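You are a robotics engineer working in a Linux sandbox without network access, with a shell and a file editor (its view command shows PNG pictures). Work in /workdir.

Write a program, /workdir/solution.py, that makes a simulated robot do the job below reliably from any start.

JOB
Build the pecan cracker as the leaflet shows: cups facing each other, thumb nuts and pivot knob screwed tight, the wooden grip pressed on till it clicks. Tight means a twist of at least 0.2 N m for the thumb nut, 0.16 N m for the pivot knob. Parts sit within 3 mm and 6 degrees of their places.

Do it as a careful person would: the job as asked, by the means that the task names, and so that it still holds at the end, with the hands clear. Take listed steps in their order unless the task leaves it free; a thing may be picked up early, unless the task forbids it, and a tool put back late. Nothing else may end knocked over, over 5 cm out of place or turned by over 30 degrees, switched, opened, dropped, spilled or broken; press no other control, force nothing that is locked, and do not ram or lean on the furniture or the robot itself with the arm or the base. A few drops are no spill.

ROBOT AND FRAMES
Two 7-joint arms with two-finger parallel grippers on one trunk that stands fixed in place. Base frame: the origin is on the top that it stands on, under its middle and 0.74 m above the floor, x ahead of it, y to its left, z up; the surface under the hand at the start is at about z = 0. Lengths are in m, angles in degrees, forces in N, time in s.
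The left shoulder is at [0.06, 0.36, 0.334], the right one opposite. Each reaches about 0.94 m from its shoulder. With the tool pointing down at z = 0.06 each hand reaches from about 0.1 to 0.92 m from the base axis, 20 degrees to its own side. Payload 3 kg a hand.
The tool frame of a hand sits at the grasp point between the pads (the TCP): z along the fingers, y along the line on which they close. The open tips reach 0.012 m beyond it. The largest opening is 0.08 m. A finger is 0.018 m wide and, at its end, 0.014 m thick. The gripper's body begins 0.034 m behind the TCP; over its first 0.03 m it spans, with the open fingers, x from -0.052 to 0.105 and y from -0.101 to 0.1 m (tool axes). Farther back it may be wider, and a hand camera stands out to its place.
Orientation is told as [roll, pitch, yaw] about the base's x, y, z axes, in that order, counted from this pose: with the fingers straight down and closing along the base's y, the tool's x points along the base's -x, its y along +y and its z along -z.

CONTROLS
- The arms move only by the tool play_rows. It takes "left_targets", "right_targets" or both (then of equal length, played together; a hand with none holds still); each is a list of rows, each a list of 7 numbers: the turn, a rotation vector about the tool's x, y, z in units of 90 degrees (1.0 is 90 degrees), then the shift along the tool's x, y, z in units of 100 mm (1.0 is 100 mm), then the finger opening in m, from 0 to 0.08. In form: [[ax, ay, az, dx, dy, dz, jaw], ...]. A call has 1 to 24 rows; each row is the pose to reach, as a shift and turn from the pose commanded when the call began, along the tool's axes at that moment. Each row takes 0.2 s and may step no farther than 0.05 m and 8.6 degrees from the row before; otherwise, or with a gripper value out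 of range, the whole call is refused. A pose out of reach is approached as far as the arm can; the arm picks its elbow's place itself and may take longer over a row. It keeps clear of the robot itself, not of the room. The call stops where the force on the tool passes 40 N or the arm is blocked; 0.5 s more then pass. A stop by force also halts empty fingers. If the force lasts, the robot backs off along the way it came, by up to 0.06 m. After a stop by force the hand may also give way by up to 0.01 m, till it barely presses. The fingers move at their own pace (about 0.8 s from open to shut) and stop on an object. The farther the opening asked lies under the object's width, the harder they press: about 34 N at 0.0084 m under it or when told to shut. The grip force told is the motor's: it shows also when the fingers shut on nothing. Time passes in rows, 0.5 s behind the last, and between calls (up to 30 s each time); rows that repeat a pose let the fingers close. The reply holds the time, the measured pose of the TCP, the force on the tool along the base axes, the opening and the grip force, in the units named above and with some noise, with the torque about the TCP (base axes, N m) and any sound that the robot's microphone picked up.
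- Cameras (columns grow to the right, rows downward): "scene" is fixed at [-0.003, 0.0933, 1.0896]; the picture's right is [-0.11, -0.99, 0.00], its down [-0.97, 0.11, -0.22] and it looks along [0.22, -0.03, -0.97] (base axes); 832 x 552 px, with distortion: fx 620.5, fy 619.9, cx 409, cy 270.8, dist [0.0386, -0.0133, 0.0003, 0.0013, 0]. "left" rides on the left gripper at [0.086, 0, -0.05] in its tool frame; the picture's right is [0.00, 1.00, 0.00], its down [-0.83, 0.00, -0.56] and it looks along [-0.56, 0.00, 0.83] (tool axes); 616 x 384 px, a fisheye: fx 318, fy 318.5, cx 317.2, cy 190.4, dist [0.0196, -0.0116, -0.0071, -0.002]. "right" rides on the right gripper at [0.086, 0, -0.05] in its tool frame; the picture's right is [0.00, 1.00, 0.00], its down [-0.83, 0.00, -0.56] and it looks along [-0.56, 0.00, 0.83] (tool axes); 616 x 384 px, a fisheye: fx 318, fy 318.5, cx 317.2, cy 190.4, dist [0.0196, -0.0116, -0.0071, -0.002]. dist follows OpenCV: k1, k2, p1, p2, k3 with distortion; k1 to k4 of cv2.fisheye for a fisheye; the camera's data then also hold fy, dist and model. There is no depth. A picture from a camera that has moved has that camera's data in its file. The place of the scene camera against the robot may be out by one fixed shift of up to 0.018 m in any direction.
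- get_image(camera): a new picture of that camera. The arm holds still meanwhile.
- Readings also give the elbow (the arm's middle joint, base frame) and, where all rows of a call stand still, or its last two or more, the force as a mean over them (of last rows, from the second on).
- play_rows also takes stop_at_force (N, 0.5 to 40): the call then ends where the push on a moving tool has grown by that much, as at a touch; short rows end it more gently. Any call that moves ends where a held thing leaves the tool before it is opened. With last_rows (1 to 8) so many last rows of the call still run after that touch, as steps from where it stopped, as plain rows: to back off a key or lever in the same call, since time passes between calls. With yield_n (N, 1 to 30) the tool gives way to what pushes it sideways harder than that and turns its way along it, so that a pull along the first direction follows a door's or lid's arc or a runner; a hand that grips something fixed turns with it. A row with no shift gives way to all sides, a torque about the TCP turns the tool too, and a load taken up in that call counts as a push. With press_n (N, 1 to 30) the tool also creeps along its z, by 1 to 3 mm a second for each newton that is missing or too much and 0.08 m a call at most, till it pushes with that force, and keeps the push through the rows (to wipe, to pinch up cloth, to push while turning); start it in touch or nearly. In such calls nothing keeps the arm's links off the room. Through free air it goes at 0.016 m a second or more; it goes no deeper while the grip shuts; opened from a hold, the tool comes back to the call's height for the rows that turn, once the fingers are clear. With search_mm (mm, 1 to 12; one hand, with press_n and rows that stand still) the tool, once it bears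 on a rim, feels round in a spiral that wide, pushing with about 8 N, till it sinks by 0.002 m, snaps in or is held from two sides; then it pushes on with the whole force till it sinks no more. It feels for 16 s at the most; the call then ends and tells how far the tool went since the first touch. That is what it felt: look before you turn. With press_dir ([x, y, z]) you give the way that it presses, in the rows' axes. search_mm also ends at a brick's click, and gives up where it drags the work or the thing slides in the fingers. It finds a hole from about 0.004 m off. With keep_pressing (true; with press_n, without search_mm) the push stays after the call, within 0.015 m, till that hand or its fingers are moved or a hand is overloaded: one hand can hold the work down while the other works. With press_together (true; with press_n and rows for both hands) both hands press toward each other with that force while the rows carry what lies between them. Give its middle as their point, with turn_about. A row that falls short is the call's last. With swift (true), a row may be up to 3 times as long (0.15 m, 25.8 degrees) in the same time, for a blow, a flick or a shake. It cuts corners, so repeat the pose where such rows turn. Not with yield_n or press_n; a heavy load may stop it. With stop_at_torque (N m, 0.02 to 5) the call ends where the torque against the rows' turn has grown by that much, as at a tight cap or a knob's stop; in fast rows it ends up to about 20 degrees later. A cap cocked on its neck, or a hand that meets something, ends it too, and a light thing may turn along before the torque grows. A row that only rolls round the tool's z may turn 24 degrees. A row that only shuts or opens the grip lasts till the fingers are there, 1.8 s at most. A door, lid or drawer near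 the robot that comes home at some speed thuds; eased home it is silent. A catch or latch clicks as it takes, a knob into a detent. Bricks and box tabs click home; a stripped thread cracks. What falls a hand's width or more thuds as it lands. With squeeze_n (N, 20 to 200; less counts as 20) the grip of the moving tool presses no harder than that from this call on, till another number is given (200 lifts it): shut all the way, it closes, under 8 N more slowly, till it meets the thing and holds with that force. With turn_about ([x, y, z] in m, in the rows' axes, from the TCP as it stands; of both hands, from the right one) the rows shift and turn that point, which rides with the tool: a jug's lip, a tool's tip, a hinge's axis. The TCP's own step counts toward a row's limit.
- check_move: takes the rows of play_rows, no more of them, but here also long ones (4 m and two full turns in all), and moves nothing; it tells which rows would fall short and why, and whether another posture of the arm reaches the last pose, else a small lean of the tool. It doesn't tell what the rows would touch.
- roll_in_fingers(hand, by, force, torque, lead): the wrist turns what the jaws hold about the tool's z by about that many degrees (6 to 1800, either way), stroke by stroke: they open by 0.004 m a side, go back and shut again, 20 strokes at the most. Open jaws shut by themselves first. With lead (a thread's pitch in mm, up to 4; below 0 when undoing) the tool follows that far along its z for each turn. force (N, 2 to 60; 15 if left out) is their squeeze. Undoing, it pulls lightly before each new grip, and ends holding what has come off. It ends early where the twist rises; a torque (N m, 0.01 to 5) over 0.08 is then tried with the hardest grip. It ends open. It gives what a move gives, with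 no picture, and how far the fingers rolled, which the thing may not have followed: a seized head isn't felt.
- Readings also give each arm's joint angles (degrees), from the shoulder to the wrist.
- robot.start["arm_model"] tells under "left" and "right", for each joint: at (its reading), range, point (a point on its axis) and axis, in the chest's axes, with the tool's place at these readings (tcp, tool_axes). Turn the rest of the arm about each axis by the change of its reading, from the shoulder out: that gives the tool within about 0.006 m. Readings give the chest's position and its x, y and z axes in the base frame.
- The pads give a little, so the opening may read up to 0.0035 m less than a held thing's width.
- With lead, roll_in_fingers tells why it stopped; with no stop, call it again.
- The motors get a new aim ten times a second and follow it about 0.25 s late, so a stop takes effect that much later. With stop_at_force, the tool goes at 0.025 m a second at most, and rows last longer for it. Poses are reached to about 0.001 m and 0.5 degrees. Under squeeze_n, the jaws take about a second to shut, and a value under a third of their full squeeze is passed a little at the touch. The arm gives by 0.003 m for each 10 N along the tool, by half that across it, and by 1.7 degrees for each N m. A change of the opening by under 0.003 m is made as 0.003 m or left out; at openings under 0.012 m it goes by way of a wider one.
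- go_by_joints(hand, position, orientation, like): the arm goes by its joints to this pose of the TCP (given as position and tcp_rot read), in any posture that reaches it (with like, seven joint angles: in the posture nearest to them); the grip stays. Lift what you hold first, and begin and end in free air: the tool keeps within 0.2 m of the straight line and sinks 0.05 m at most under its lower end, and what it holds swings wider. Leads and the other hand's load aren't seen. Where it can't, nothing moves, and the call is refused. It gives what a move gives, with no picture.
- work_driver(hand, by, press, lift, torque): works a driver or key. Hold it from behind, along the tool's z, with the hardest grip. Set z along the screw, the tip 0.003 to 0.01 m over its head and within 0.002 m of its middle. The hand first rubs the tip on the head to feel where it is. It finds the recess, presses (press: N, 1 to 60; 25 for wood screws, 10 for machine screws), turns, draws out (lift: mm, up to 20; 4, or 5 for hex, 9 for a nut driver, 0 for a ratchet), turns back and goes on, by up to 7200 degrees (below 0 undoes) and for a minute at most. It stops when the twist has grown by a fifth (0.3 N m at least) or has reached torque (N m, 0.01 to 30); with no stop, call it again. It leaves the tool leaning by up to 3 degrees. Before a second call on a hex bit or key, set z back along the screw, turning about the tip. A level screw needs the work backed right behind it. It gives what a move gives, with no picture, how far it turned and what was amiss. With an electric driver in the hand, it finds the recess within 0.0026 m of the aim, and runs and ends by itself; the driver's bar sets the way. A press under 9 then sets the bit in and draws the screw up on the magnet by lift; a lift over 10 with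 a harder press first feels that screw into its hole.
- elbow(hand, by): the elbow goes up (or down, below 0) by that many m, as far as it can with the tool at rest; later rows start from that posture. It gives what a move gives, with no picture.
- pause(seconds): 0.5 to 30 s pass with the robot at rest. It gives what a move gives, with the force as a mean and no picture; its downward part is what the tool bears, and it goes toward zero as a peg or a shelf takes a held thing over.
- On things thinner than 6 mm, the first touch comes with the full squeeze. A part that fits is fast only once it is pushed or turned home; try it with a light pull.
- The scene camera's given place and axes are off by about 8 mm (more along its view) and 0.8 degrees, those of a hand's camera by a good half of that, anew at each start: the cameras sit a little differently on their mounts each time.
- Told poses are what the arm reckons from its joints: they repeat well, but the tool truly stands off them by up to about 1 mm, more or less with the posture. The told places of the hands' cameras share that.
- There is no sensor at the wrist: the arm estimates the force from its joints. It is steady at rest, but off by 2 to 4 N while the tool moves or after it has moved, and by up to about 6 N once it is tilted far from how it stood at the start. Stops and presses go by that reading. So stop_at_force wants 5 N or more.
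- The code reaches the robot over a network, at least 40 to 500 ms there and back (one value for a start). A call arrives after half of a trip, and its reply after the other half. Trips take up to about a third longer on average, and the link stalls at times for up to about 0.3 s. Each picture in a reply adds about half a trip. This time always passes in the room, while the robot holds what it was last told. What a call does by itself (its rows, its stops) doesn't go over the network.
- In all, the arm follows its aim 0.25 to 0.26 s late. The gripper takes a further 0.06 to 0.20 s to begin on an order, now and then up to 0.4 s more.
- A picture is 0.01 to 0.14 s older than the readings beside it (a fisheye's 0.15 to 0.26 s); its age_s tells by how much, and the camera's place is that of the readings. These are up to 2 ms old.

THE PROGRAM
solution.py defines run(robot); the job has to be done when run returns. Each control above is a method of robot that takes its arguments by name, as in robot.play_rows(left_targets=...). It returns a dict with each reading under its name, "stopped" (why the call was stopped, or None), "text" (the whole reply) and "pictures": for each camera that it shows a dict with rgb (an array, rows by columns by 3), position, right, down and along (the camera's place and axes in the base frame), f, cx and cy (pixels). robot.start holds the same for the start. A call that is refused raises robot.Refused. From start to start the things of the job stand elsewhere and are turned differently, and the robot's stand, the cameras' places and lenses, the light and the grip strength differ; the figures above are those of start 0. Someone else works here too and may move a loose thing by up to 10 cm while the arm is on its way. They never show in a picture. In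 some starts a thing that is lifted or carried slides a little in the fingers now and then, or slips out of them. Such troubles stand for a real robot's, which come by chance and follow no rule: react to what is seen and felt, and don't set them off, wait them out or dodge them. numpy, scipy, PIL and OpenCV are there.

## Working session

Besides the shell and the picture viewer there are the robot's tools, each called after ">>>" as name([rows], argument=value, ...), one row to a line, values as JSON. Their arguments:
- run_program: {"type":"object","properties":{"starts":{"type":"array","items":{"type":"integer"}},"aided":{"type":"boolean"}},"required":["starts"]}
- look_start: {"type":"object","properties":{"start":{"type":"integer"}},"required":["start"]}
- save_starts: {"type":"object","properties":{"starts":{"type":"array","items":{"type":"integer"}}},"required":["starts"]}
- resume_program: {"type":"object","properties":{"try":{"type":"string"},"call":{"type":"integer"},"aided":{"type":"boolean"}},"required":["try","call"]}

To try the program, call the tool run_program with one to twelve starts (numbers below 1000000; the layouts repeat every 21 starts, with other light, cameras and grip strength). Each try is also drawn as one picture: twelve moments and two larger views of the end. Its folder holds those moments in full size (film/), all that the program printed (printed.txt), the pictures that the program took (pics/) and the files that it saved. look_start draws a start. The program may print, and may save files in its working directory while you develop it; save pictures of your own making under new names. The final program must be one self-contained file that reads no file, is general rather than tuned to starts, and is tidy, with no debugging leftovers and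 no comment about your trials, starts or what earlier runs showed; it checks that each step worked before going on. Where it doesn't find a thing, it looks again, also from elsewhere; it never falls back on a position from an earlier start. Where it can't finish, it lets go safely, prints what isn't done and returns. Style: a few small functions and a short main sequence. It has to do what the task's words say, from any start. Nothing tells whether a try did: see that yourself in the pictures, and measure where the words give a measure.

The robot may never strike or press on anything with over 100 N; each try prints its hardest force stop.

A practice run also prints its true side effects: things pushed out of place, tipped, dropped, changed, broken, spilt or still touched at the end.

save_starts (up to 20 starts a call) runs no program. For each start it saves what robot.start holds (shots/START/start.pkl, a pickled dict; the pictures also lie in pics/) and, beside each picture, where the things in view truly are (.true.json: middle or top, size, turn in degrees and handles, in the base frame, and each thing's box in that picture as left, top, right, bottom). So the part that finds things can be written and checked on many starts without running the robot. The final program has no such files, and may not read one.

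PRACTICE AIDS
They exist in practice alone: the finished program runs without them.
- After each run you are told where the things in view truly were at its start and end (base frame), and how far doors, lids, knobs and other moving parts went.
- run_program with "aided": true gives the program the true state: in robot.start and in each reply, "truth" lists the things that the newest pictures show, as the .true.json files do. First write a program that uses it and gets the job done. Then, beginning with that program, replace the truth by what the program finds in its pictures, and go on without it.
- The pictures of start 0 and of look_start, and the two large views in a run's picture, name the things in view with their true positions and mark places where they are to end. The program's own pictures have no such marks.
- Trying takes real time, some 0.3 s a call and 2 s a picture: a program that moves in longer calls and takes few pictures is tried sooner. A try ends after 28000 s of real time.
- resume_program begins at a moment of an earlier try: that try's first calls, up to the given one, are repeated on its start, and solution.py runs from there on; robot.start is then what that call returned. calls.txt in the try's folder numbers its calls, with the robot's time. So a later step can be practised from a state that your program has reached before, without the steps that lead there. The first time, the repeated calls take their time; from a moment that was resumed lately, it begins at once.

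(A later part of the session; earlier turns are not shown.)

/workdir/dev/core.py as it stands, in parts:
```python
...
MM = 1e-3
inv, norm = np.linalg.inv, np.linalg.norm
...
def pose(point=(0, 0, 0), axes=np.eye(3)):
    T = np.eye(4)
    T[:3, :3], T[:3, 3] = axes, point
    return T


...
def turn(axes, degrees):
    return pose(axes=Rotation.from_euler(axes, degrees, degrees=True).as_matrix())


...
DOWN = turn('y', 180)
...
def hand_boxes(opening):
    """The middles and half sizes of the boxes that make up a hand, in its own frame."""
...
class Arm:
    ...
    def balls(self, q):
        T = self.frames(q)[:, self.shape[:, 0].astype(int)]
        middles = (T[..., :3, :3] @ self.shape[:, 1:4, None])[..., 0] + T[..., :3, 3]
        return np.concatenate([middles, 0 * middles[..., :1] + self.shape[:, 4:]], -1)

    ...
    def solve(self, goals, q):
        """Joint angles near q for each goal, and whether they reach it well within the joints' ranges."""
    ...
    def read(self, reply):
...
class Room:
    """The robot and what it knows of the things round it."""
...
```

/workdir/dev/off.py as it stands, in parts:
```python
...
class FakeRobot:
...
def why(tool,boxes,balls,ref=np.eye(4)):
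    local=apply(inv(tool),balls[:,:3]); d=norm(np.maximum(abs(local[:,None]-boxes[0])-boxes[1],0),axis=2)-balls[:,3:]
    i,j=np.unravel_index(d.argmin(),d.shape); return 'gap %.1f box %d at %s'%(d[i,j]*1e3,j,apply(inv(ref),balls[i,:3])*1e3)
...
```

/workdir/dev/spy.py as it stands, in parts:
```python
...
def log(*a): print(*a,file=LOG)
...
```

>>> run_program(starts=[19,18,7,6,15,8], aided=true)

```text
start 19: the program ran to its end; ended at 403 s after 194 calls; force stops 0; side effects: none; picture: runs/037_start19/film.png
truly, at the start (base frame, m): cracker base middle [0.41, -0.143, 0.038], turned 96.0 degrees; shell pan middle [0.133, -0.132, 0.006], turned -89.0 degrees; anvil block middle [0.323, 0.215, 0.016], turned 72.0 degrees; ram bar middle [0.25, -0.262, 0.017], turned 92.0 degrees; keeper plate middle [0.089, -0.235, 0.004], turned 59.0 degrees; pivot spacer middle [0.204, -0.428, 0.01], turned 80.0 degrees; cracker lever middle [0.327, -0.406, 0.013], turned -96.0 degrees; toggle link middle [0.441, -0.505, 0.004], turned -111.0 degrees; shell guard middle [0.26, 0.074, 0.029], turned 156.0 degrees; thumb nut middle [0.433, 0.144, 0.007], turned 69.0 degrees; thumb nut middle [0.198, -0.033, 0.007], turned -179.0 degrees; thumb nut middle [0.367, 0.129, 0.007], turned -100.0 degrees; pivot knob middle [0.242, -0.544, 0.008], turned 116.0 degrees; lever grip middle [0.483, -0.34, 0.014], turned 7.0 degrees; leaflet middle [0.626, -0.075, 0.133], turned -88.0 degrees
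truly, at the end (base frame, m): cracker base middle [0.41, -0.143, 0.038], turned 96.0 degrees; shell pan middle [0.133, -0.132, 0.006], turned -89.0 degrees; anvil block middle [0.323, 0.215, 0.016], turned 72.0 degrees; ram bar middle [0.25, -0.262, 0.017], turned 92.0 degrees; keeper plate middle [0.442, 0.26, 0.004], turned 105.0 degrees; pivot spacer middle [0.204, -0.428, 0.01], turned 80.0 degrees; cracker lever middle [0.327, -0.406, 0.013], turned -96.0 degrees; toggle link middle [0.441, -0.505, 0.004], turned -111.0 degrees; shell guard middle [0.26, 0.074, 0.029], turned 156.0 degrees; thumb nut middle [0.433, 0.144, 0.007], turned 69.0 degrees; thumb nut middle [0.198, -0.033, 0.007], turned -179.0 degrees; thumb nut middle [0.367, 0.129, 0.007], turned -100.0 degrees; pivot knob middle [0.242, -0.544, 0.008], turned 116.0 degrees; lever grip middle [0.483, -0.34, 0.014], turned 7.0 degrees

start 18: the program ran to its end; ended at 325 s after 174 calls; force stops 0; side effects: none; picture: runs/037_start18/film.png
truly, at the start (base frame, m): cracker base middle [0.364, 0.161, 0.038], turned -94.0 degrees; shell pan middle [0.392, 0.405, 0.006], turned -105.0 degrees; anvil block middle [0.291, 0.483, 0.016], turned -8.0 degrees; ram bar middle [0.147, 0.251, 0.017], turned 51.0 degrees; keeper plate middle [0.211, 0.095, 0.004], turned 59.0 degrees; pivot spacer middle [0.212, -0.003, 0.01], turned 44.0 degrees; cracker lever middle [0.187, -0.131, 0.013], turned -40.0 degrees; toggle link middle [0.332, -0.09, 0.004], turned 97.0 degrees; shell guard middle [0.381, 0.486, 0.029], turned -106.0 degrees; thumb nut middle [0.237, 0.252, 0.007], turned -81.0 degrees; thumb nut middle [0.51, 0.366, 0.007], turned 37.0 degrees; thumb nut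 middle [0.252, 0.369, 0.007], turned 54.0 degrees; pivot knob middle [0.372, -0.211, 0.008], turned -96.0 degrees; lever grip middle [0.437, -0.165, 0.014], turned -46.0 degrees; leaflet middle [0.637, 0.029, 0.133], turned -95.0 degrees
truly, at the end (base frame, m): cracker base middle [0.364, 0.161, 0.038], turned -94.0 degrees; shell pan middle [0.392, 0.405, 0.006], turned -105.0 degrees; anvil block middle [0.291, 0.483, 0.016], turned -8.0 degrees; ram bar middle [0.4, -0.342, 0.017], turned 28.0 degrees; keeper plate middle [0.211, 0.095, 0.004], turned 59.0 degrees; pivot spacer middle [0.212, -0.003, 0.01], turned 44.0 degrees; cracker lever middle [0.187, -0.131, 0.013], turned -40.0 degrees; toggle link middle [0.332, -0.09, 0.004], turned 97.0 degrees; shell guard middle [0.381, 0.486, 0.029], turned -106.0 degrees; thumb nut middle [0.237, 0.252, 0.007], turned -81.0 degrees; thumb nut middle [0.51, 0.366, 0.007], turned 37.0 degrees; thumb nut middle [0.252, 0.369, 0.007], turned 54.0 degrees; pivot knob middle [0.372, -0.211, 0.008], turned -96.0 degrees; lever grip middle [0.437, -0.165, 0.014], turned -46.0 degrees

start 7: the program ran to its end; ended at 368 s after 186 calls; force stops 0; side effects: none; picture: runs/037_start7/film.png
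truly, at the start (base frame, m): cracker base middle [0.355, 0.05, 0.038], turned -90.0 degrees; shell pan middle [0.221, 0.276, 0.006], turned 135.0 degrees; anvil block middle [0.583, 0.312, 0.016], turned 23.0 degrees; ram bar middle [0.341, -0.256, 0.017], turned 173.0 degrees; keeper plate middle [0.042, -0.121, 0.004], turned 42.0 degrees; pivot spacer middle [0.219, 0.082, 0.01], turned 155.0 degrees; cracker lever middle [0.344, -0.174, 0.013], turned 89.0 degrees; toggle link middle [0.271, -0.398, 0.004], turned -27.0 degrees; shell guard middle [0.458, 0.381, 0.029], turned -104.0 degrees; thumb nut middle [0.333, 0.43, 0.007], turned -36.0 degrees; thumb nut middle [0.166, 0.392, 0.007], turned 158.0 degrees; thumb nut middle [0.414, 0.252, 0.007], turned -10.0 degrees; pivot knob middle [0.188, -0.059, 0.008], turned -63.0 degrees; lever grip middle [0.195, -0.276, 0.014], turned -123.0 degrees; leaflet middle [0.583, -0.04, 0.133], turned -94.0 degrees
truly, at the end (base frame, m): cracker base middle [0.355, 0.05, 0.038], turned -90.0 degrees; shell pan middle [0.221, 0.276, 0.006], turned 135.0 degrees; anvil block middle [0.583, 0.312, 0.016], turned 23.0 degrees; ram bar middle [0.341, -0.256, 0.017], turned 173.0 degrees; keeper plate middle [0.042, -0.121, 0.004], turned 42.0 degrees; pivot spacer middle [0.219, 0.082, 0.01], turned 155.0 degrees; cracker lever middle [0.344, -0.174, 0.013], turned 89.0 degrees; toggle link middle [0.271, -0.398, 0.004], turned -27.0 degrees; shell guard middle [0.458, 0.381, 0.029], turned -104.0 degrees; thumb nut middle [0.333, 0.43, 0.007], turned -36.0 degrees; thumb nut middle [0.56, 0.48, 0.007], turned -142.0 degrees; thumb nut middle [0.414, 0.252, 0.007], turned -10.0 degrees; pivot knob middle [0.188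, -0.059, 0.008], turned -63.0 degrees; lever grip middle [0.195, -0.276, 0.014], turned -123.0 degrees

start 6: the program ran to its end; ended at 270 s after 133 calls; force stops 0; side effects: none; picture: runs/037_start6/film.png
truly, at the start (base frame, m): cracker base middle [0.351, -0.022, 0.038], turned -93.0 degrees; shell pan middle [0.03, 0.213, 0.006], turned 122.0 degrees; anvil block middle [0.257, 0.174, 0.016], turned -19.0 degrees; ram bar middle [0.096, 0.12, 0.017], turned -155.0 degrees; keeper plate middle [0.234, -0.259, 0.004], turned -2.0 degrees; pivot spacer middle [0.489, -0.098, 0.01], turned 132.0 degrees; cracker lever middle [0.378, -0.3, 0.013], turned 93.0 degrees; toggle link middle [0.255, -0.423, 0.004], turned 173.0 degrees; shell guard middle [0.495, 0.299, 0.029], turned 134.0 degrees; thumb nut middle [0.414, 0.175, 0.007], turned 1.0 degrees; thumb nut middle [0.347, 0.182, 0.007], turned 88.0 degrees; thumb nut middle [0.368, 0.318, 0.007], turned 125.0 degrees; pivot knob middle [0.101, -0.079, 0.008], turned 120.0 degrees; lever grip middle [0.454, -0.405, 0.014], turned -62.0 degrees; leaflet middle [0.639, 0.022, 0.133], turned -86.0 degrees
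truly, at the end (base frame, m): cracker base middle [0.351, -0.022, 0.038], turned -93.0 degrees; shell pan middle [0.03, 0.213, 0.006], turned 122.0 degrees; anvil block middle [0.257, 0.174, 0.016], turned -19.0 degrees; ram bar middle [0.096, 0.12, 0.017], turned -155.0 degrees; keeper plate middle [0.234, -0.259, 0.004], turned -2.0 degrees; pivot spacer middle [0.489, -0.098, 0.01], turned 132.0 degrees; cracker lever middle [0.378, -0.3, 0.013], turned 93.0 degrees; toggle link middle [0.255, -0.423, 0.004], turned 173.0 degrees; shell guard middle [0.495, 0.299, 0.029], turned 134.0 degrees; thumb nut middle [0.414, 0.175, 0.007], turned 1.0 degrees; thumb nut middle [0.347, 0.182, 0.007], turned 88.0 degrees; thumb nut middle [0.368, 0.318, 0.007], turned 125.0 degrees; pivot knob middle [0.101, -0.079, 0.008], turned 120.0 degrees; lever grip middle [0.454, -0.405, 0.014], turned -62.0 degrees
shell pan the hand does not reach there

start 15: the program ran to its end; ended at 551 s after 272 calls; force stops 0; side effects: none; picture: runs/037_start15/film.png
truly, at the start (base frame, m): cracker base middle [0.34, 0.033, 0.038], turned -91.0 degrees; shell pan middle [0.045, 0.147, 0.006], turned -65.0 degrees; anvil block middle [0.374, 0.279, 0.016], turned -5.0 degrees; ram bar middle [0.1, -0.068, 0.017], turned 7.0 degrees; keeper plate middle [0.206, -0.34, 0.004], turned -49.0 degrees; pivot spacer middle [0.211, 0.208, 0.01], turned -155.0 degrees; cracker lever middle [0.397, -0.197, 0.013], turned 69.0 degrees; toggle link middle [0.201, -0.134, 0.004], turned -124.0 degrees; shell guard middle [0.279, 0.329, 0.029], turned 77.0 degrees; thumb nut middle [0.413, 0.368, 0.007], turned 95.0 degrees; thumb nut middle [0.181, 0.328,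 0.007], turned 2.0 degrees; thumb nut middle [0.285, 0.256, 0.007], turned 129.0 degrees; pivot knob middle [0.27, -0.239, 0.008], turned 52.0 degrees; lever grip middle [0.294, -0.304, 0.014], turned 89.0 degrees; leaflet middle [0.609, 0.102, 0.133], turned -97.0 degrees
truly, at the end (base frame, m): cracker base middle [0.34, 0.033, 0.038], turned -91.0 degrees; shell pan middle [0.419, -0.34, 0.006], turned -67.0 degrees; anvil block middle [0.374, 0.279, 0.016], turned -5.0 degrees; ram bar middle [0.1, -0.068, 0.017], turned 7.0 degrees; keeper plate middle [0.206, -0.34, 0.004], turned -49.0 degrees; pivot spacer middle [0.211, 0.208, 0.01], turned -155.0 degrees; cracker lever middle [0.397, -0.197, 0.013], turned 69.0 degrees; toggle link middle [0.201, -0.134, 0.004], turned -124.0 degrees; shell guard middle [0.16, 0.041, 0.029], turned 77.0 degrees; thumb nut middle [0.413, 0.368, 0.007], turned 95.0 degrees; thumb nut middle [0.46, 0.24, 0.007], turned 62.0 degrees; thumb nut middle [0.285, 0.256, 0.007], turned 129.0 degrees; pivot knob middle [0.27, -0.239, 0.008], turned 52.0 degrees; lever grip middle [0.294, -0.304, 0.014], turned 89.0 degrees

start 8: the program ran to its end; ended at 170 s after 83 calls; force stops 0; side effects: none; picture: runs/037_start8/film.png
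truly, at the start (base frame, m): cracker base middle [0.337, -0.162, 0.038], turned -91.0 degrees; shell pan middle [0.371, 0.101, 0.006], turned 1.0 degrees; anvil block middle [0.127, 0.08, 0.016], turned -157.0 degrees; ram bar middle [0.107, -0.123, 0.017], turned -176.0 degrees; keeper plate middle [0.291, 0.074, 0.004], turned 145.0 degrees; pivot spacer middle [0.38, -0.517, 0.01], turned -23.0 degrees; cracker lever middle [0.368, -0.355, 0.013], turned -90.0 degrees; toggle link middle [0.238, -0.559, 0.004], turned -129.0 degrees; shell guard middle [0.488, 0.075, 0.029], turned -52.0 degrees; thumb nut middle [0.245, 0.219, 0.007], turned 21.0 degrees; thumb nut middle [0.482, -0.043, 0.007], turned -129.0 degrees; thumb nut middle [0.402, 0.224, 0.007], turned 135.0 degrees; pivot knob middle [0.312, -0.414, 0.008], turned 112.0 degrees; lever grip middle [0.239, -0.399, 0.014], turned -8.0 degrees; leaflet middle [0.653, -0.203, 0.133], turned -89.0 degrees
truly, at the end (base frame, m): cracker base middle [0.337, -0.162, 0.038], turned -91.0 degrees; shell pan middle [0.371, 0.101, 0.006], turned 1.0 degrees; anvil block middle [0.127, 0.08, 0.016], turned -157.0 degrees; ram bar middle [0.107, -0.123, 0.017], turned -176.0 degrees; keeper plate middle [0.291, 0.074, 0.004], turned 145.0 degrees; pivot spacer middle [0.38, -0.517, 0.01], turned -23.0 degrees; cracker lever middle [0.368, -0.355, 0.013], turned -90.0 degrees; toggle link middle [0.238, -0.559, 0.004], turned -129.0 degrees; shell guard middle [0.488, 0.075, 0.029], turned -52.0 degrees; thumb nut middle [0.245, 0.219, 0.007], turned 21.0 degrees; thumb nut middle [0.482, -0.043, 0.007], turned -129.0 degrees; thumb nut middle [0.402, 0.224, 0.007], turned 135.0 degrees; pivot knob middle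 [0.312, -0.414, 0.008], turned 112.0 degrees; lever grip middle [0.239, -0.399, 0.014], turned -8.0 degrees
```

```bash
cd /workdir; python3 dev/t45.py | grep ^037; for s in 19 18 7 6 15; do echo == $s; grep -v "^    look\|^   fit\|merit\|REFUSED\|inspect\|go_by_joints   @" runs/037_start$s/log.txt | sed -e 's/play_rows //' -e 's/  */ /g' | grep -A8 "^# .* drag " | grep -v "1x\[-\?0\. -\?0\. -\?0\.\]" | cut -c1-300; done
```

```text
== 19
# 82 drag keeper plate
 > 91 186s l 3x[ 27.6 -11. 26.9] @ [ 102.7 -217.6 93.4] [0.1, 44.9, 29.4] w80.0 F [-0.7, -2.0, 0.3] T -0.05 [22, 48, 57, 128, 22, 18, 75] left hand out of reach, approached as far as the arm can: row 3 (row 3: the arm would meet the robot's body; short by 0.012 m and 0.0 degrees)
 > 110 213s l 1x[ 0. -0. -0.] @ [ 64.8 -213.6 92.5] [0.0, -20.0, -75.9] w0.0 F [-0.2, -1.3, -0.9] T 0.1 
 > 113 216s l 3x[3.4 0.1 7.8] {'stop_at_force': 8} @ [ 65.9 -213.2 83.6] [0.0, -20.0, -75.4] w0.0 F [0.3, -1.5, -0.9] T 0.18 
 > 114 220s l 15x[19.8 -1.1 53.1] {'stop_at_force': 8} @ [ 64. -213. 27.5] [-0.1, -20.0, -75.4] w0.0 F [-0.4, -1.9, 0.6] T 0.06 
 > 115 223s l 9x[3.1 0. 8.5] {'stop_at_force': 8} @ [ 63.9 -212.8 22.3] [0.0, -19.9, -75.4] w0.0 F [-0.5, -1.1, -0.4] T 0.03 [77, 37, 5, 122, -74, 5, 78] stopped in row 9 (left hand): the force on the tool changed by as much as was asked; the commanded pose now lies on the row's line, as far along a
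 > 116 224s l 1x[0.9 0. 2.4] @ [ 63.9 -212.9 22.3] [-0.1, -20.0, -75.4] w0.0 F [-0.5, -1.6, 1.9] T 0.03 
 > 117 230s l 24x[ 12.3 119.3 -4.7] {'stop_at_force': 20} @ [ 175.3 -170.7 22.3] [-0.1, -20.0, -75.4] w0.0 F [-2.6, -0.9, 4.5] T -0.02 
# 117 let_go left
== 18
# 83 drag ram
 > 90 157s r 3x[22.8 24.3 22.9] @ [153.7 247.5 102.4] [0.2, 45.0, -8.9] w79.9 F [-0.7, -1.6, 0.5] T -0.27 [30, 48, 46, 107, 15, 47, 66] right hand out of reach, approached as far as the arm can: row 3 (row 3: the arm would meet the robot's body; short by 0.006 m and 0.0 degrees)
 > 99 169s r 2x[1.8 0.9 7.5] {'stop_at_force': 8} @ [116.9 222.4 94.3] [0.0, -20.1, 110.9] w0.0 F [-1.6, -1.2, 0.2] T -0.06 
 > 100 172s r 15x[19.8 -0.5 53.4] {'stop_at_force': 8} @ [117.9 223. 38.1] [0.1, -20.0, 111.4] w0.0 F [-1.2, -1.0, 0.9] T -0.13 
 > 101 175s r 10x[ 3.1 -0. 8.5] {'stop_at_force': 8} @ [118. 222.8 33.2] [0.1, -20.0, 111.4] w0.0 F [-0.5, -0.6, 0.4] T -0.19 [66, 36, 18, 128, 14, 0, -46] stopped in row 10 (right hand): the force on the tool changed by as much as was asked; the commanded pose now lies on the row's line, as far alo
 > 102 176s r 1x[ 0.8 -0. 2.1] @ [118. 222.9 33.2] [0.0, -20.1, 111.4] w0.0 F [-1.1, -1.6, 4.6] T -0.2 
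 > 103 180s r 16x[ 74.9 -6.8 -27.4] {'stop_at_force': 20} @ [153.5 150.7 33.1] [-0.1, -20.2, 111.4] w0.0 F [-2.2, 0.3, 6.2] T -0.11 
# 103 let_go right
== 7
== 6
# 81 drag shell pan
 > 92 176s r 2x[ 2.3 -0.7 7.2] {'stop_at_force': 8} @ [ 69.9 221.5 90.5] [0.0, -19.9, 106.8] w0.0 F [1.6, -0.3, -0.2] T 0.24 
 > 93 177s r 1x[ 1. -0.7 2.6] {'stop_at_force': 8} @ [ 69.9 221.5 90.5] [0.0, -19.9, 106.8] w0.0 F [1.6, -0.3, -0.2] T 0.24 
 > 94 178s r 1x[ 1. -0.7 2.6] {'stop_at_force': 8} @ [ 69.9 221.5 90.5] [0.0, -19.9, 106.8] w0.0 F [1.5, -0.3, -0.2] T 0.24 
 > 95 179s r 1x[ 1. -0.7 2.6] {'stop_at_force': 8} @ [ 69.9 221.5 90.5] [0.0, -19.9, 106.8] w0.0 F [1.5, -0.3, -0.2] T 0.23 
!! TROUBLE in drag shell pan : the hand does not reach there
# 95 recover shell pan
# 95 let_go right
== 15
# 83 drag shell pan
 > 95 172s r 2x[-3.5 0.7 6.7] {'stop_at_force': 8} @ [ 42.4 147.2 88.1] [-0.1, 25.0, -5.2] w0.0 F [0.3, -0.4, 2.0] T 0.01 
 > 96 175s r 15x[-24.2 -0.4 51.8] {'stop_at_force': 8} @ [ 41.8 146.3 31.6] [0.0, 25.0, -5.2] w0.0 F [-0.4, 0.6, 3.0] T -0.16 
 > 97 178s r 10x[-3.8 0. 8.2] {'stop_at_force': 8} @ [ 41.7 146.6 22.5] [0.0, 25.0, -5.2] w0.0 F [0.5, -0.2, 1.4] T -0.12 
 > 98 179s r 1x[-0.8 0. 1.8] @ [ 41.7 146.6 19.8] [-0.1, 25.0, -5.2] w0.0 F [0.1, -0.5, 1.5] T -0.01 
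 > 99 181s r 8x[-35.6 -7.6 -16.6] {'stop_at_force': 20} @ [ 80.1 135.5 20.2] [0.0, 25.0, -5.2] w0.0 F [-0.6, 0.6, 1.6] T 0.06 
# 99 let_go right
```

```bash
cd /workdir; cat > dev/t46.py <<'E'
from off import *
import re
for f in sorted(glob.glob('/workdir/runs/03[6-9]_*/log.txt')+glob.glob('/workdir/runs/04*/log.txt')):
    L=open(f).read().splitlines(); seen=[]
    room=None
    for l in L:
        if "robot's body" not in l or not l.strip().startswith('>'): continue
        m=re.search(r'> (\d+) \S+ (\w) .*@ \[(.*?)\] \[(.*?)\] w([\d.]+) .* \[([-\d, ]+)\] ',l)
        if not m: print('??',l[:200]); continue
        room=room or Room(FakeRobot(int(f.split('start')[1].split('/')[0])))
        arm=room.arms[m[2]=='r']; q=np.array(m[6].split(','),float); p=np.array(m[3].split(),float)
        if any(norm(p-s)<10 for s in seen): continue
        seen.append(p)
        T=pose(p*MM)@turn('xyz',np.array(m[4].split(','),float))@DOWN
        q=arm.solve(T[None],q[None])[0][0]
        other=room.other(arm); ob=room.stand; ob2=other.balls(other.rest[None])[0]+(0,0,0,.015)
        b=arm.balls(q[None])[0]; j=arm.shape[:,0]; out=[]
        for o in (ob[ob[:,2]>.04],ob2,b[j==1]+(0,0,0,.02)):
            d=cdist(b[j>2,:3],o[:,:3])-o[:,3]-b[j>2,3:]; i,k=np.unravel_index(d.argmin(),d.shape)
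            out.append('L%.0f j%d z%.0f'%(d[i,k]*1e3,j[j>2][i],o[k,2]*1e3))
        print(f.split('/')[3],m[1],m[2],p.round(),m[4],'w',m[5],q.round().astype(int),'|',why(T,hand_boxes(float(m[5])),ob),'|',out,re.search(r'short by \S+|blocked',l)[0])
E
cd dev; python3 t46.py
```

```text
036_start117 936 r [212. 219.  68.] 0.4, 0.1, 45.0 w 31.6 [ 53  35  22 115 -22  34  45] | gap 6.8 box 0 at [106.4  311.35 100.  ] | ['L68 j5 z240', 'L21 j5 z334', 'L177 j3 z334'] short by 0.003
036_start123 302 r [145. 248.  90.] -0.2, -20.1, 158.7 w 0.0 [ 37  41  42 115 -12  31 -77] | gap 9.6 box 2 at [ 91.   304.77 140.  ] | ['L53 j5 z240', 'L25 j5 z334', 'L172 j4 z334'] short by 0.004
036_start124 308 l [ 112. -154.   17.] 0.0, -19.9, -114.5 w 0.0 [ 58  35  25 139  16  -8 -54] | gap 10.3 box 5 at [ 61.36 -25.   112.  ] | ['L-1 j4 z207', 'L113 j5 z334', 'L138 j4 z334'] blocked
036_start133 464 l [170. 393.  49.] -0.1, 56.9, 15.0 w 24.6 [ 47  26 -50 164  26  62 -22] | gap 2.8 box 6 at [127.64 376.28  40.  ] | ['L61 j4 z400', 'L402 j3 z647', 'L32 j4 z334'] short by 0.007
037_start18 90 r [154. 248. 102.] 0.2, 45.0, -8.9 w 79.9 [ 30  48  46 107  15  47  66] | gap 7.7 box 9 at [116.49 324.5  100.  ] | ['L89 j4 z320', 'L37 j4 z334', 'L170 j4 z334'] short by 0.006
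037_start19 91 l [ 103. -218.   93.] 0.1, 44.9, 29.4 w 80.0 [ 22  48  57 128  22  18  75] | gap 6.9 box 6 at [  94.37 -299.5    80.  ] | ['L105 j4 z300', 'L48 j4 z334', 'L148 j4 z334'] short by 0.012
```

```bash
cd /workdir; for s in 19 18 7 6 15; do echo == $s; grep -v "^    look\|^    >\|^   fit\|merit\|REFUSED\|inspect\|let_go\|  spot\|check_hold" runs/037_start$s/log.txt | sed -e 's/  */ /g' -e "s/'lean 0', array([^)]*)//" | sed -n '/^# .* \(drag\|pick\)/,$p' | cut -c1-170 | head -24; done
```

```text
== 19
# 82 drag keeper plate
# 120 seek keeper plate
 best_sighting keeper plate [124, 128] 0.84 ([188.0, -199.0, 4.0], ) | TRUE [([0.188, -0.199, 0.004], 44.0, 0)] 3.4s
 direct_ways keeper plate 0 [] 0.0s
 rough_ways keeper plate 32 [('l', 3.1, 48), ('l', 3.2, 48), ('l', 3.3, 48)] 2.2s
# 128 pick keeper plate
# 141 set_aside left
 spare_ways left 8 [('l', 1.4, 40), ('l', 1.4, 40), ('l', 1.5, 40)] 1.3s
 direct_ways keeper plate 12 [('r', 1.0, 48), ('r', 1.0, 48), ('l', 1.0, 48)] 0.2s
# 155 pick keeper plate
# 178 set_aside right
 spare_ways right 8 [('r', 1.5, 40), ('r', 1.5, 40), ('r', 1.6, 40)] 1.7s
 direct_ways thumb nut 96 [('l', 1.1, 44), ('l', 1.1, 44), ('l', 1.1, 44)] 1.1s
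 direct_ways thumb nut 92 [('l', 1.3, 44), ('l', 1.3, 44), ('l', 1.3, 44)] 1.2s
 direct_ways thumb nut 94 [('r', 1.1, 44), ('r', 1.1, 44), ('r', 1.1, 44)] 1.0s
 direct_ways spacer 0 [] 0.3s
 rough_ways spacer 12 [('r', 3.5, 46), ('r', 3.8, 46), ('r', 4.0, 46)] 4.3s
 direct_ways lever 0 [] 0.1s
 rough_ways lever 36 [('r', 1.8, 34), ('r', 1.9, 34), ('r', 2.5, 34)] 2.8s
 direct_ways pivot knob 0 [] 0.5s
 rough_ways pivot knob 18 [('r', 3.7, 52), ('r', 3.7, 52), ('r', 3.8, 52)] 2.4s
 direct_ways toggle link 6 [('r', 0.4, 38), ('r', 0.4, 38), ('r', 1.9, 29)] 0.1s
 direct_ways grip 0 [] 0.1s
 rough_ways grip 40 [('r', 0.4, 57), ('r', 0.4, 57), ('r', 0.4, 57)] 2.4s
== 18
# 83 drag ram
# 106 seek ram
 best_sighting ram [110, 115] 0.77 ([175.0, 186.0, 17.0], ) | TRUE [([0.176, 0.185, 0.017], 58.0, 0)] 7.9s
 direct_ways ram 0 [] 0.0s
 rough_ways ram 32 [('r', 1.2, 36), ('r', 1.3, 36), ('r', 1.7, 36)] 2.6s
# 115 pick ram
# 128 set_aside right
 spare_ways right 8 [('r', 2.1, 28), ('r', 2.1, 28), ('r', 2.5, 28)] 1.1s
 direct_ways ram 3 [('l', 1.6, 36), ('l', 3.1, 27), ('l', 5.7, 24)] 0.1s
# 139 pick ram
# 159 set_aside left
 spare_ways left 8 [('l', 2.8, 28), ('l', 3.2, 28), ('l', 3.4, 28)] 1.4s
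 direct_ways keeper plate 6 [('r', 1.0, 48), ('r', 1.1, 48), ('r', 2.4, 39)] 0.2s
 direct_ways thumb nut 32 [('r', 1.7, 44), ('r', 1.7, 44), ('r', 1.7, 44)] 1.1s
 direct_ways thumb nut 0 [] 1.0s
 rough_ways thumb nut 16 [('r', 1.9, 44), ('r', 2.1, 44), ('r', 2.2, 44)] 4.7s
 direct_ways thumb nut 48 [('l', 2.3, 44), ('l', 2.3, 44), ('l', 2.3, 44)] 1.0s
 direct_ways spacer 80 [('r', 0.4, 46), ('r', 0.4, 46), ('r', 0.4, 46)] 1.1s
 direct_ways lever 6 [('l', 0.3, 34), ('l', 1.1, 34), ('l', 1.8, 25)] 0.1s
 direct_ways pivot knob 92 [('l', 0.9, 52), ('l', 0.9, 52), ('l', 0.9, 52)] 0.7s
 direct_ways toggle link 12 [('l', 0.4, 38), ('r', 0.5, 38), ('l', 0.6, 38)] 0.1s
 direct_ways grip 24 [('l', 0.2, 46), ('l', 0.4, 46), ('r', 0.8, 46)] 0.2s
 direct_ways shell guard 21 [('l', 3.2, 32), ('l', 3.2, 32), ('l', 3.3, 32)] 0.4s
# 166 leave 
== 7
# 131 pick thumb nut
# 146 set_aside left
 spare_ways left 4 [('l', 2.3, 35), ('l', 2.4, 35), ('l', 2.6, 35)] 4.3s
 direct_ways thumb nut 40 [('l', 1.3, 44), ('l', 1.3, 44), ('l', 1.3, 44)] 0.7s
# 157 pick thumb nut
# 175 set_aside left
 spare_ways left 4 [('l', 1.6, 35), ('l', 1.6, 35), ('l', 2.8, 35)] 5.8s
 direct_ways thumb nut 88 [('r', 1.1, 44), ('r', 1.1, 44), ('r', 1.1, 44)] 1.3s
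 direct_ways spacer 38 [('r', 0.3, 46), ('r', 0.3, 46), ('r', 0.3, 46)] 1.3s
 direct_ways lever 12 [('l', 0.1, 34), ('l', 0.2, 34), ('r', 1.5, 34)] 0.2s
 direct_ways pivot knob 68 [('l', 1.1, 52), ('l', 1.1, 52), ('l', 1.1, 52)] 1.2s
 direct_ways toggle link 0 [] 0.2s
 rough_ways toggle link 16 [('r', 3.3, 38), ('r', 3.6, 38), ('r', 3.6, 38)] 2.3s
 direct_ways grip 12 [('l', 0.5, 46), ('l', 1.2, 46), ('r', 1.8, 46)] 0.3s
 direct_ways shell guard 21 [('l', 1.3, 32), ('l', 1.3, 32), ('l', 1.4, 32)] 0.3s
# 183 leave 
real 508 s cpu 120 s
base [354.9 50.8 0. ] [ -0. -0. -89.9]
== 6
# 81 drag shell pan
!! TROUBLE in drag shell pan : the hand does not reach there
# 95 recover shell pan
# 105 seek shell pan
 best_sighting shell pan [109, 122] 0.84 ([29.0, 213.0, 5.0], ) | TRUE [([0.03, 0.213, 0.006], 122.0, 0)] 4.9s
 direct_ways anvil 6 [('r', 0.4, 58), ('r', 0.7, 58), ('r', 2.0, 49)] 0.1s
 direct_ways ram 0 [] 0.1s
 rough_ways ram 34 [('r', 1.1, 36), ('r', 1.1, 36), ('r', 1.4, 36)] 2.4s
 direct_ways keeper plate 6 [('l', 2.4, 48), ('l', 2.4, 48), ('l', 3.4, 39)] 0.2s
 direct_ways thumb nut 70 [('r', 1.0, 44), ('r', 1.0, 44), ('r', 1.0, 44)] 1.4s
 direct_ways thumb nut 48 [('r', 1.2, 44), ('r', 1.2, 44), ('r', 1.2, 44)] 0.7s
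 direct_ways thumb nut 90 [('r', 1.2, 44), ('r', 1.2, 44), ('r', 1.2, 44)] 1.4s
 direct_ways spacer 16 [('l', 0.1, 46), ('l', 0.1, 46), ('l', 0.1, 46)] 0.7s
 direct_ways lever 6 [('l', 0.1, 34), ('l', 0.2, 34), ('l', 1.6, 25)] 0.1s
 direct_ways pivot knob 14 [('l', 2.4, 52), ('l', 2.5, 52), ('l', 2.7, 52)] 0.6s
 direct_ways toggle link 0 [] 0.1s
 rough_ways toggle link 12 [('r', 3.3, 38), ('r', 3.6, 38), ('r', 3.7, 38)] 1.6s
 direct_ways grip 15 [('l', 0.6, 46), ('r', 1.0, 46), ('r', 1.1, 46)] 0.2s
 direct_ways shell guard 45 [('l', 1.0, 32), ('l', 1.0, 32), ('l', 1.0, 32)] 0.3s
# 122 leave 
real 487 s cpu 152 s
base [350.9 -22.1 0.2] [ 0. 0. -92.7]
== 15
# 83 drag shell pan
# 101 seek shell pan
 best_sighting shell pan [105, 108] 0.79 ([61.0, 130.0, 5.0], ) | TRUE [([0.061, 0.13, 0.006], -66.0, 0)] 4.6s
 direct_ways shell pan 0 [] 0.1s
 rough_ways shell pan 36 [('r', 2.9, 68), ('r', 3.1, 68), ('r', 3.5, 68)] 2.9s
# 108 pick shell pan
# 126 set_aside right
 spare_ways right 10 [('r', 2.4, 59), ('r', 3.1, 59), ('r', 3.1, 59)] 2.1s
 direct_ways shell pan 9 [('r', 2.3, 68), ('l', 3.1, 68), ('r', 3.8, 59)] 0.3s
# 134 pick shell pan
# 149 set_aside right
 spare_ways right 15 [('r', 2.8, 59), ('r', 2.9, 59), ('r', 2.9, 59)] 3.6s
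 direct_ways anvil 6 [('r', 0.2, 58), ('r', 0.5, 58), ('r', 1.7, 49)] 0.1s
 direct_ways ram 6 [('l', 2.3, 36), ('l', 2.7, 36), ('l', 3.7, 27)] 0.2s
 direct_ways keeper plate 0 [] 0.0s
 rough_ways keeper plate 28 [('l', 4.7, 48), ('l', 4.8, 48), ('l', 4.8, 48)] 2.0s
 direct_ways thumb nut 0 [] 0.2s
 rough_ways thumb nut 0 [] 12.3s
 direct_ways thumb nut 0 [] 0.2s
 rough_ways thumb nut 0 [] 13.2s
 blocker thumb nut shell guard
 drag_ways thumb nut 0 [] 2.4s
 rough_ways shell guard 4 [('r', 1.5, 59), ('r', 1.6, 59), ('r', 3.1, 50)] 3.9s
# 159 pick shell guard
```

```bash
cd /workdir; cat dev/t35.py; echo ------; cat dev/t40.py; echo -----; ls runs/035_start0 runs/034_start112; cat dev/x8.py
```

```text
from off import *
import re
P=[p for f in sorted(glob.glob('/workdir/runs/03[4-9]*/probes.pkl')) for p in pickle.load(open(f,'rb'))]
good=[]
from collections import Counter
C=Counter()
for p in P:
    m=re.search(r'\(row (\d+): ([^;]*); short by ([\d.]+) m',p['text'])
    if not m: C[p['text'][:40]]+=1; p['limit']=None; continue
    C[m[2]]+=1; row,by=int(m[1]),float(m[3])*1e3
    p['row'],p['by'],p['why']=row,by,m[2]; p['limit']=p['R'][row-1]+by; p['slack']=p['R'][7]+1-p['limit']
if __name__=='__main__':
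    print(len(P),C)
    for t in (-25,-15,0,15,30,45,54):
        S=[p for p in P if p['tilt']==t]
        print(t,' '.join('%+d:%s'%(p['phi']*p['foot'],'>30' if p['limit'] is None else '%.0f%s'%(p['slack'],'' if 'body' in p['why'] else '?')) for p in sorted(S,key=lambda p:p['phi']*p['foot'])))
------
from t35 import *
def stand3(m=30,mid=(70,134),mp=25,d0=140,sp=8):
    groups=[]
    plate = np.array([(75, -70), (75, 70), (57, 96), (-78, 72), (-95, 45), (-95, -45), (-78, -72), (57, -96)])
    for y, top in ((-360, -355), (360, 355)):
        foot = [(level(plate + (0, y), 0), level(plate + (0, y), 18)),
                (level(circle(60, y, d0), 0), level(circle(61,(y+top)/2,mid[1]),mid[0]),level(circle(62, top, 116), 140)),
                (level(rectangle(-15, y, 150, 130, 30), 18), level(rectangle(5, y, 110, 100, 30), 120))]
        groups += [([np.stack(rings) for rings in foot], m), ([rod(62, top, 116, 100, 400)], mp)]
    return np.vstack([as_balls(skin(solids,(sp+mm/2)*MM),mm*MM) for solids,mm in groups])
def test(S,show=False):
    out=[]
    for n,p in enumerate(P):
        if not p['limit']: continue
        T0=p['tools'][0]; d=unit(p['tools'][0,:3,3]-p['tools'][1,:3,3]); R=np.arange(p['limit']+24,p['limit']-10,-1.)
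        tools=[pose(d*(r-p['R'][0])*MM)@T0 for r in R]; near=S[norm(S[:,:3]-T0[:3,3],axis=1)<.3]
        B=hand_boxes(p['op']); g=gap_to_boxes(tools,B,near)/MM; k=np.argmax(g<1.3) if (g<1.3).any() else -1
        out.append((R[k]+1-p['limit'],n,why(tools[k],B,near),p['tilt']))
    o=np.array([a[0] for a in out]); print(len(S),'min %.0f  <-1: %d <-2: %d median %.1f mean %.1f'%(o.min(),(o<-1.1).sum(),(o<-2.1).sum(),np.median(o),o.mean()))
    if show:
        for a in out:
            if a[0]<-1.1: print('  %.0f'%a[0],*a[1:])
test(stand3(30,(70,128)),True)
test(stand3(30,(70,134)),True)
test(stand3(30,(60,138)))
test(stand3(31,(70,132)))
test(stand3(32,(70,130)))
-----
runs/034_start112:
calls.txt
film
film.png
log.txt
pics
printed.txt
probes.pkl
solution.py
v

runs/035_start0:
calls.txt
film
film.png
log.txt
pics
printed.txt
probes.pkl
solution.py
v
import re
def MAIN(room):
    for arm in room.arms: arm.move(shift(-40, 0, 70) @ arm.tool)
    find_base(room)
    G.depth=1
    rng=np.random.default_rng(6); out=[]; t0=time.time()
    for arm,foot,n in ((room.arms[0],1,45),(room.arms[0],-1,90),(room.arms[1],1,135),(room.arms[1],-1,160)):
      t0=time.time()
      while time.time()-t0<200 and len(out)<n:
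        phi=rng.uniform(-125,125)
        if foot!=arm.sign: phi=-foot*rng.uniform(-10,130)
        tilt=rng.choice([0,0,0,15,30,-15,-25]); op=rng.choice([10,43,43,70])
        yaw=rng.uniform(0,360) if tilt==0 else phi+rng.uniform(-75,75)+180*(tilt<0)
        c=np.array([70,360*foot]); d=turn('z',phi)[:2,0]; R=np.arange(260,60,-2.)
        tools=np.array([pinch_pose(*(c+r*d),6,yaw,tilt) for r in R])
        near=room.stand[norm(room.stand[:,:2]-c*MM,axis=1)<.2]
        gaps=gap_to_boxes(tools,hand_boxes(op),near); k=np.argmax(gaps<0)
        if k<8 or k+16>len(R): continue
        ways=room.feasible([Way(arm,tools[k-7],op)],65,1)
        if not ways or ways[0].cost>8: continue
        try:
            room.tried=[]; room.go(ways); arm.jaws(op)
        except Trouble: continue
        rows=[]
        for g in tools[k-7:k+16]:
            w=inv(arm.tool)@g; rows.append([*(Rotation.from_matrix(w[:3,:3]).as_rotvec(degrees=True)/90).tolist(),*(w[:3,3]*10).tolist(),op*MM])
        text=arm.robot.r.check_move(**{arm.side+'_targets':rows})['text']
        out.append(dict(side=arm.side,foot=foot,phi=phi,yaw=yaw,tilt=tilt,op=op,tools=tools[k-7:k+16],R=R[k-7:k+16],q=arm.q,text=text))
        pickle.dump(out,open('probes.pkl','wb'))
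```

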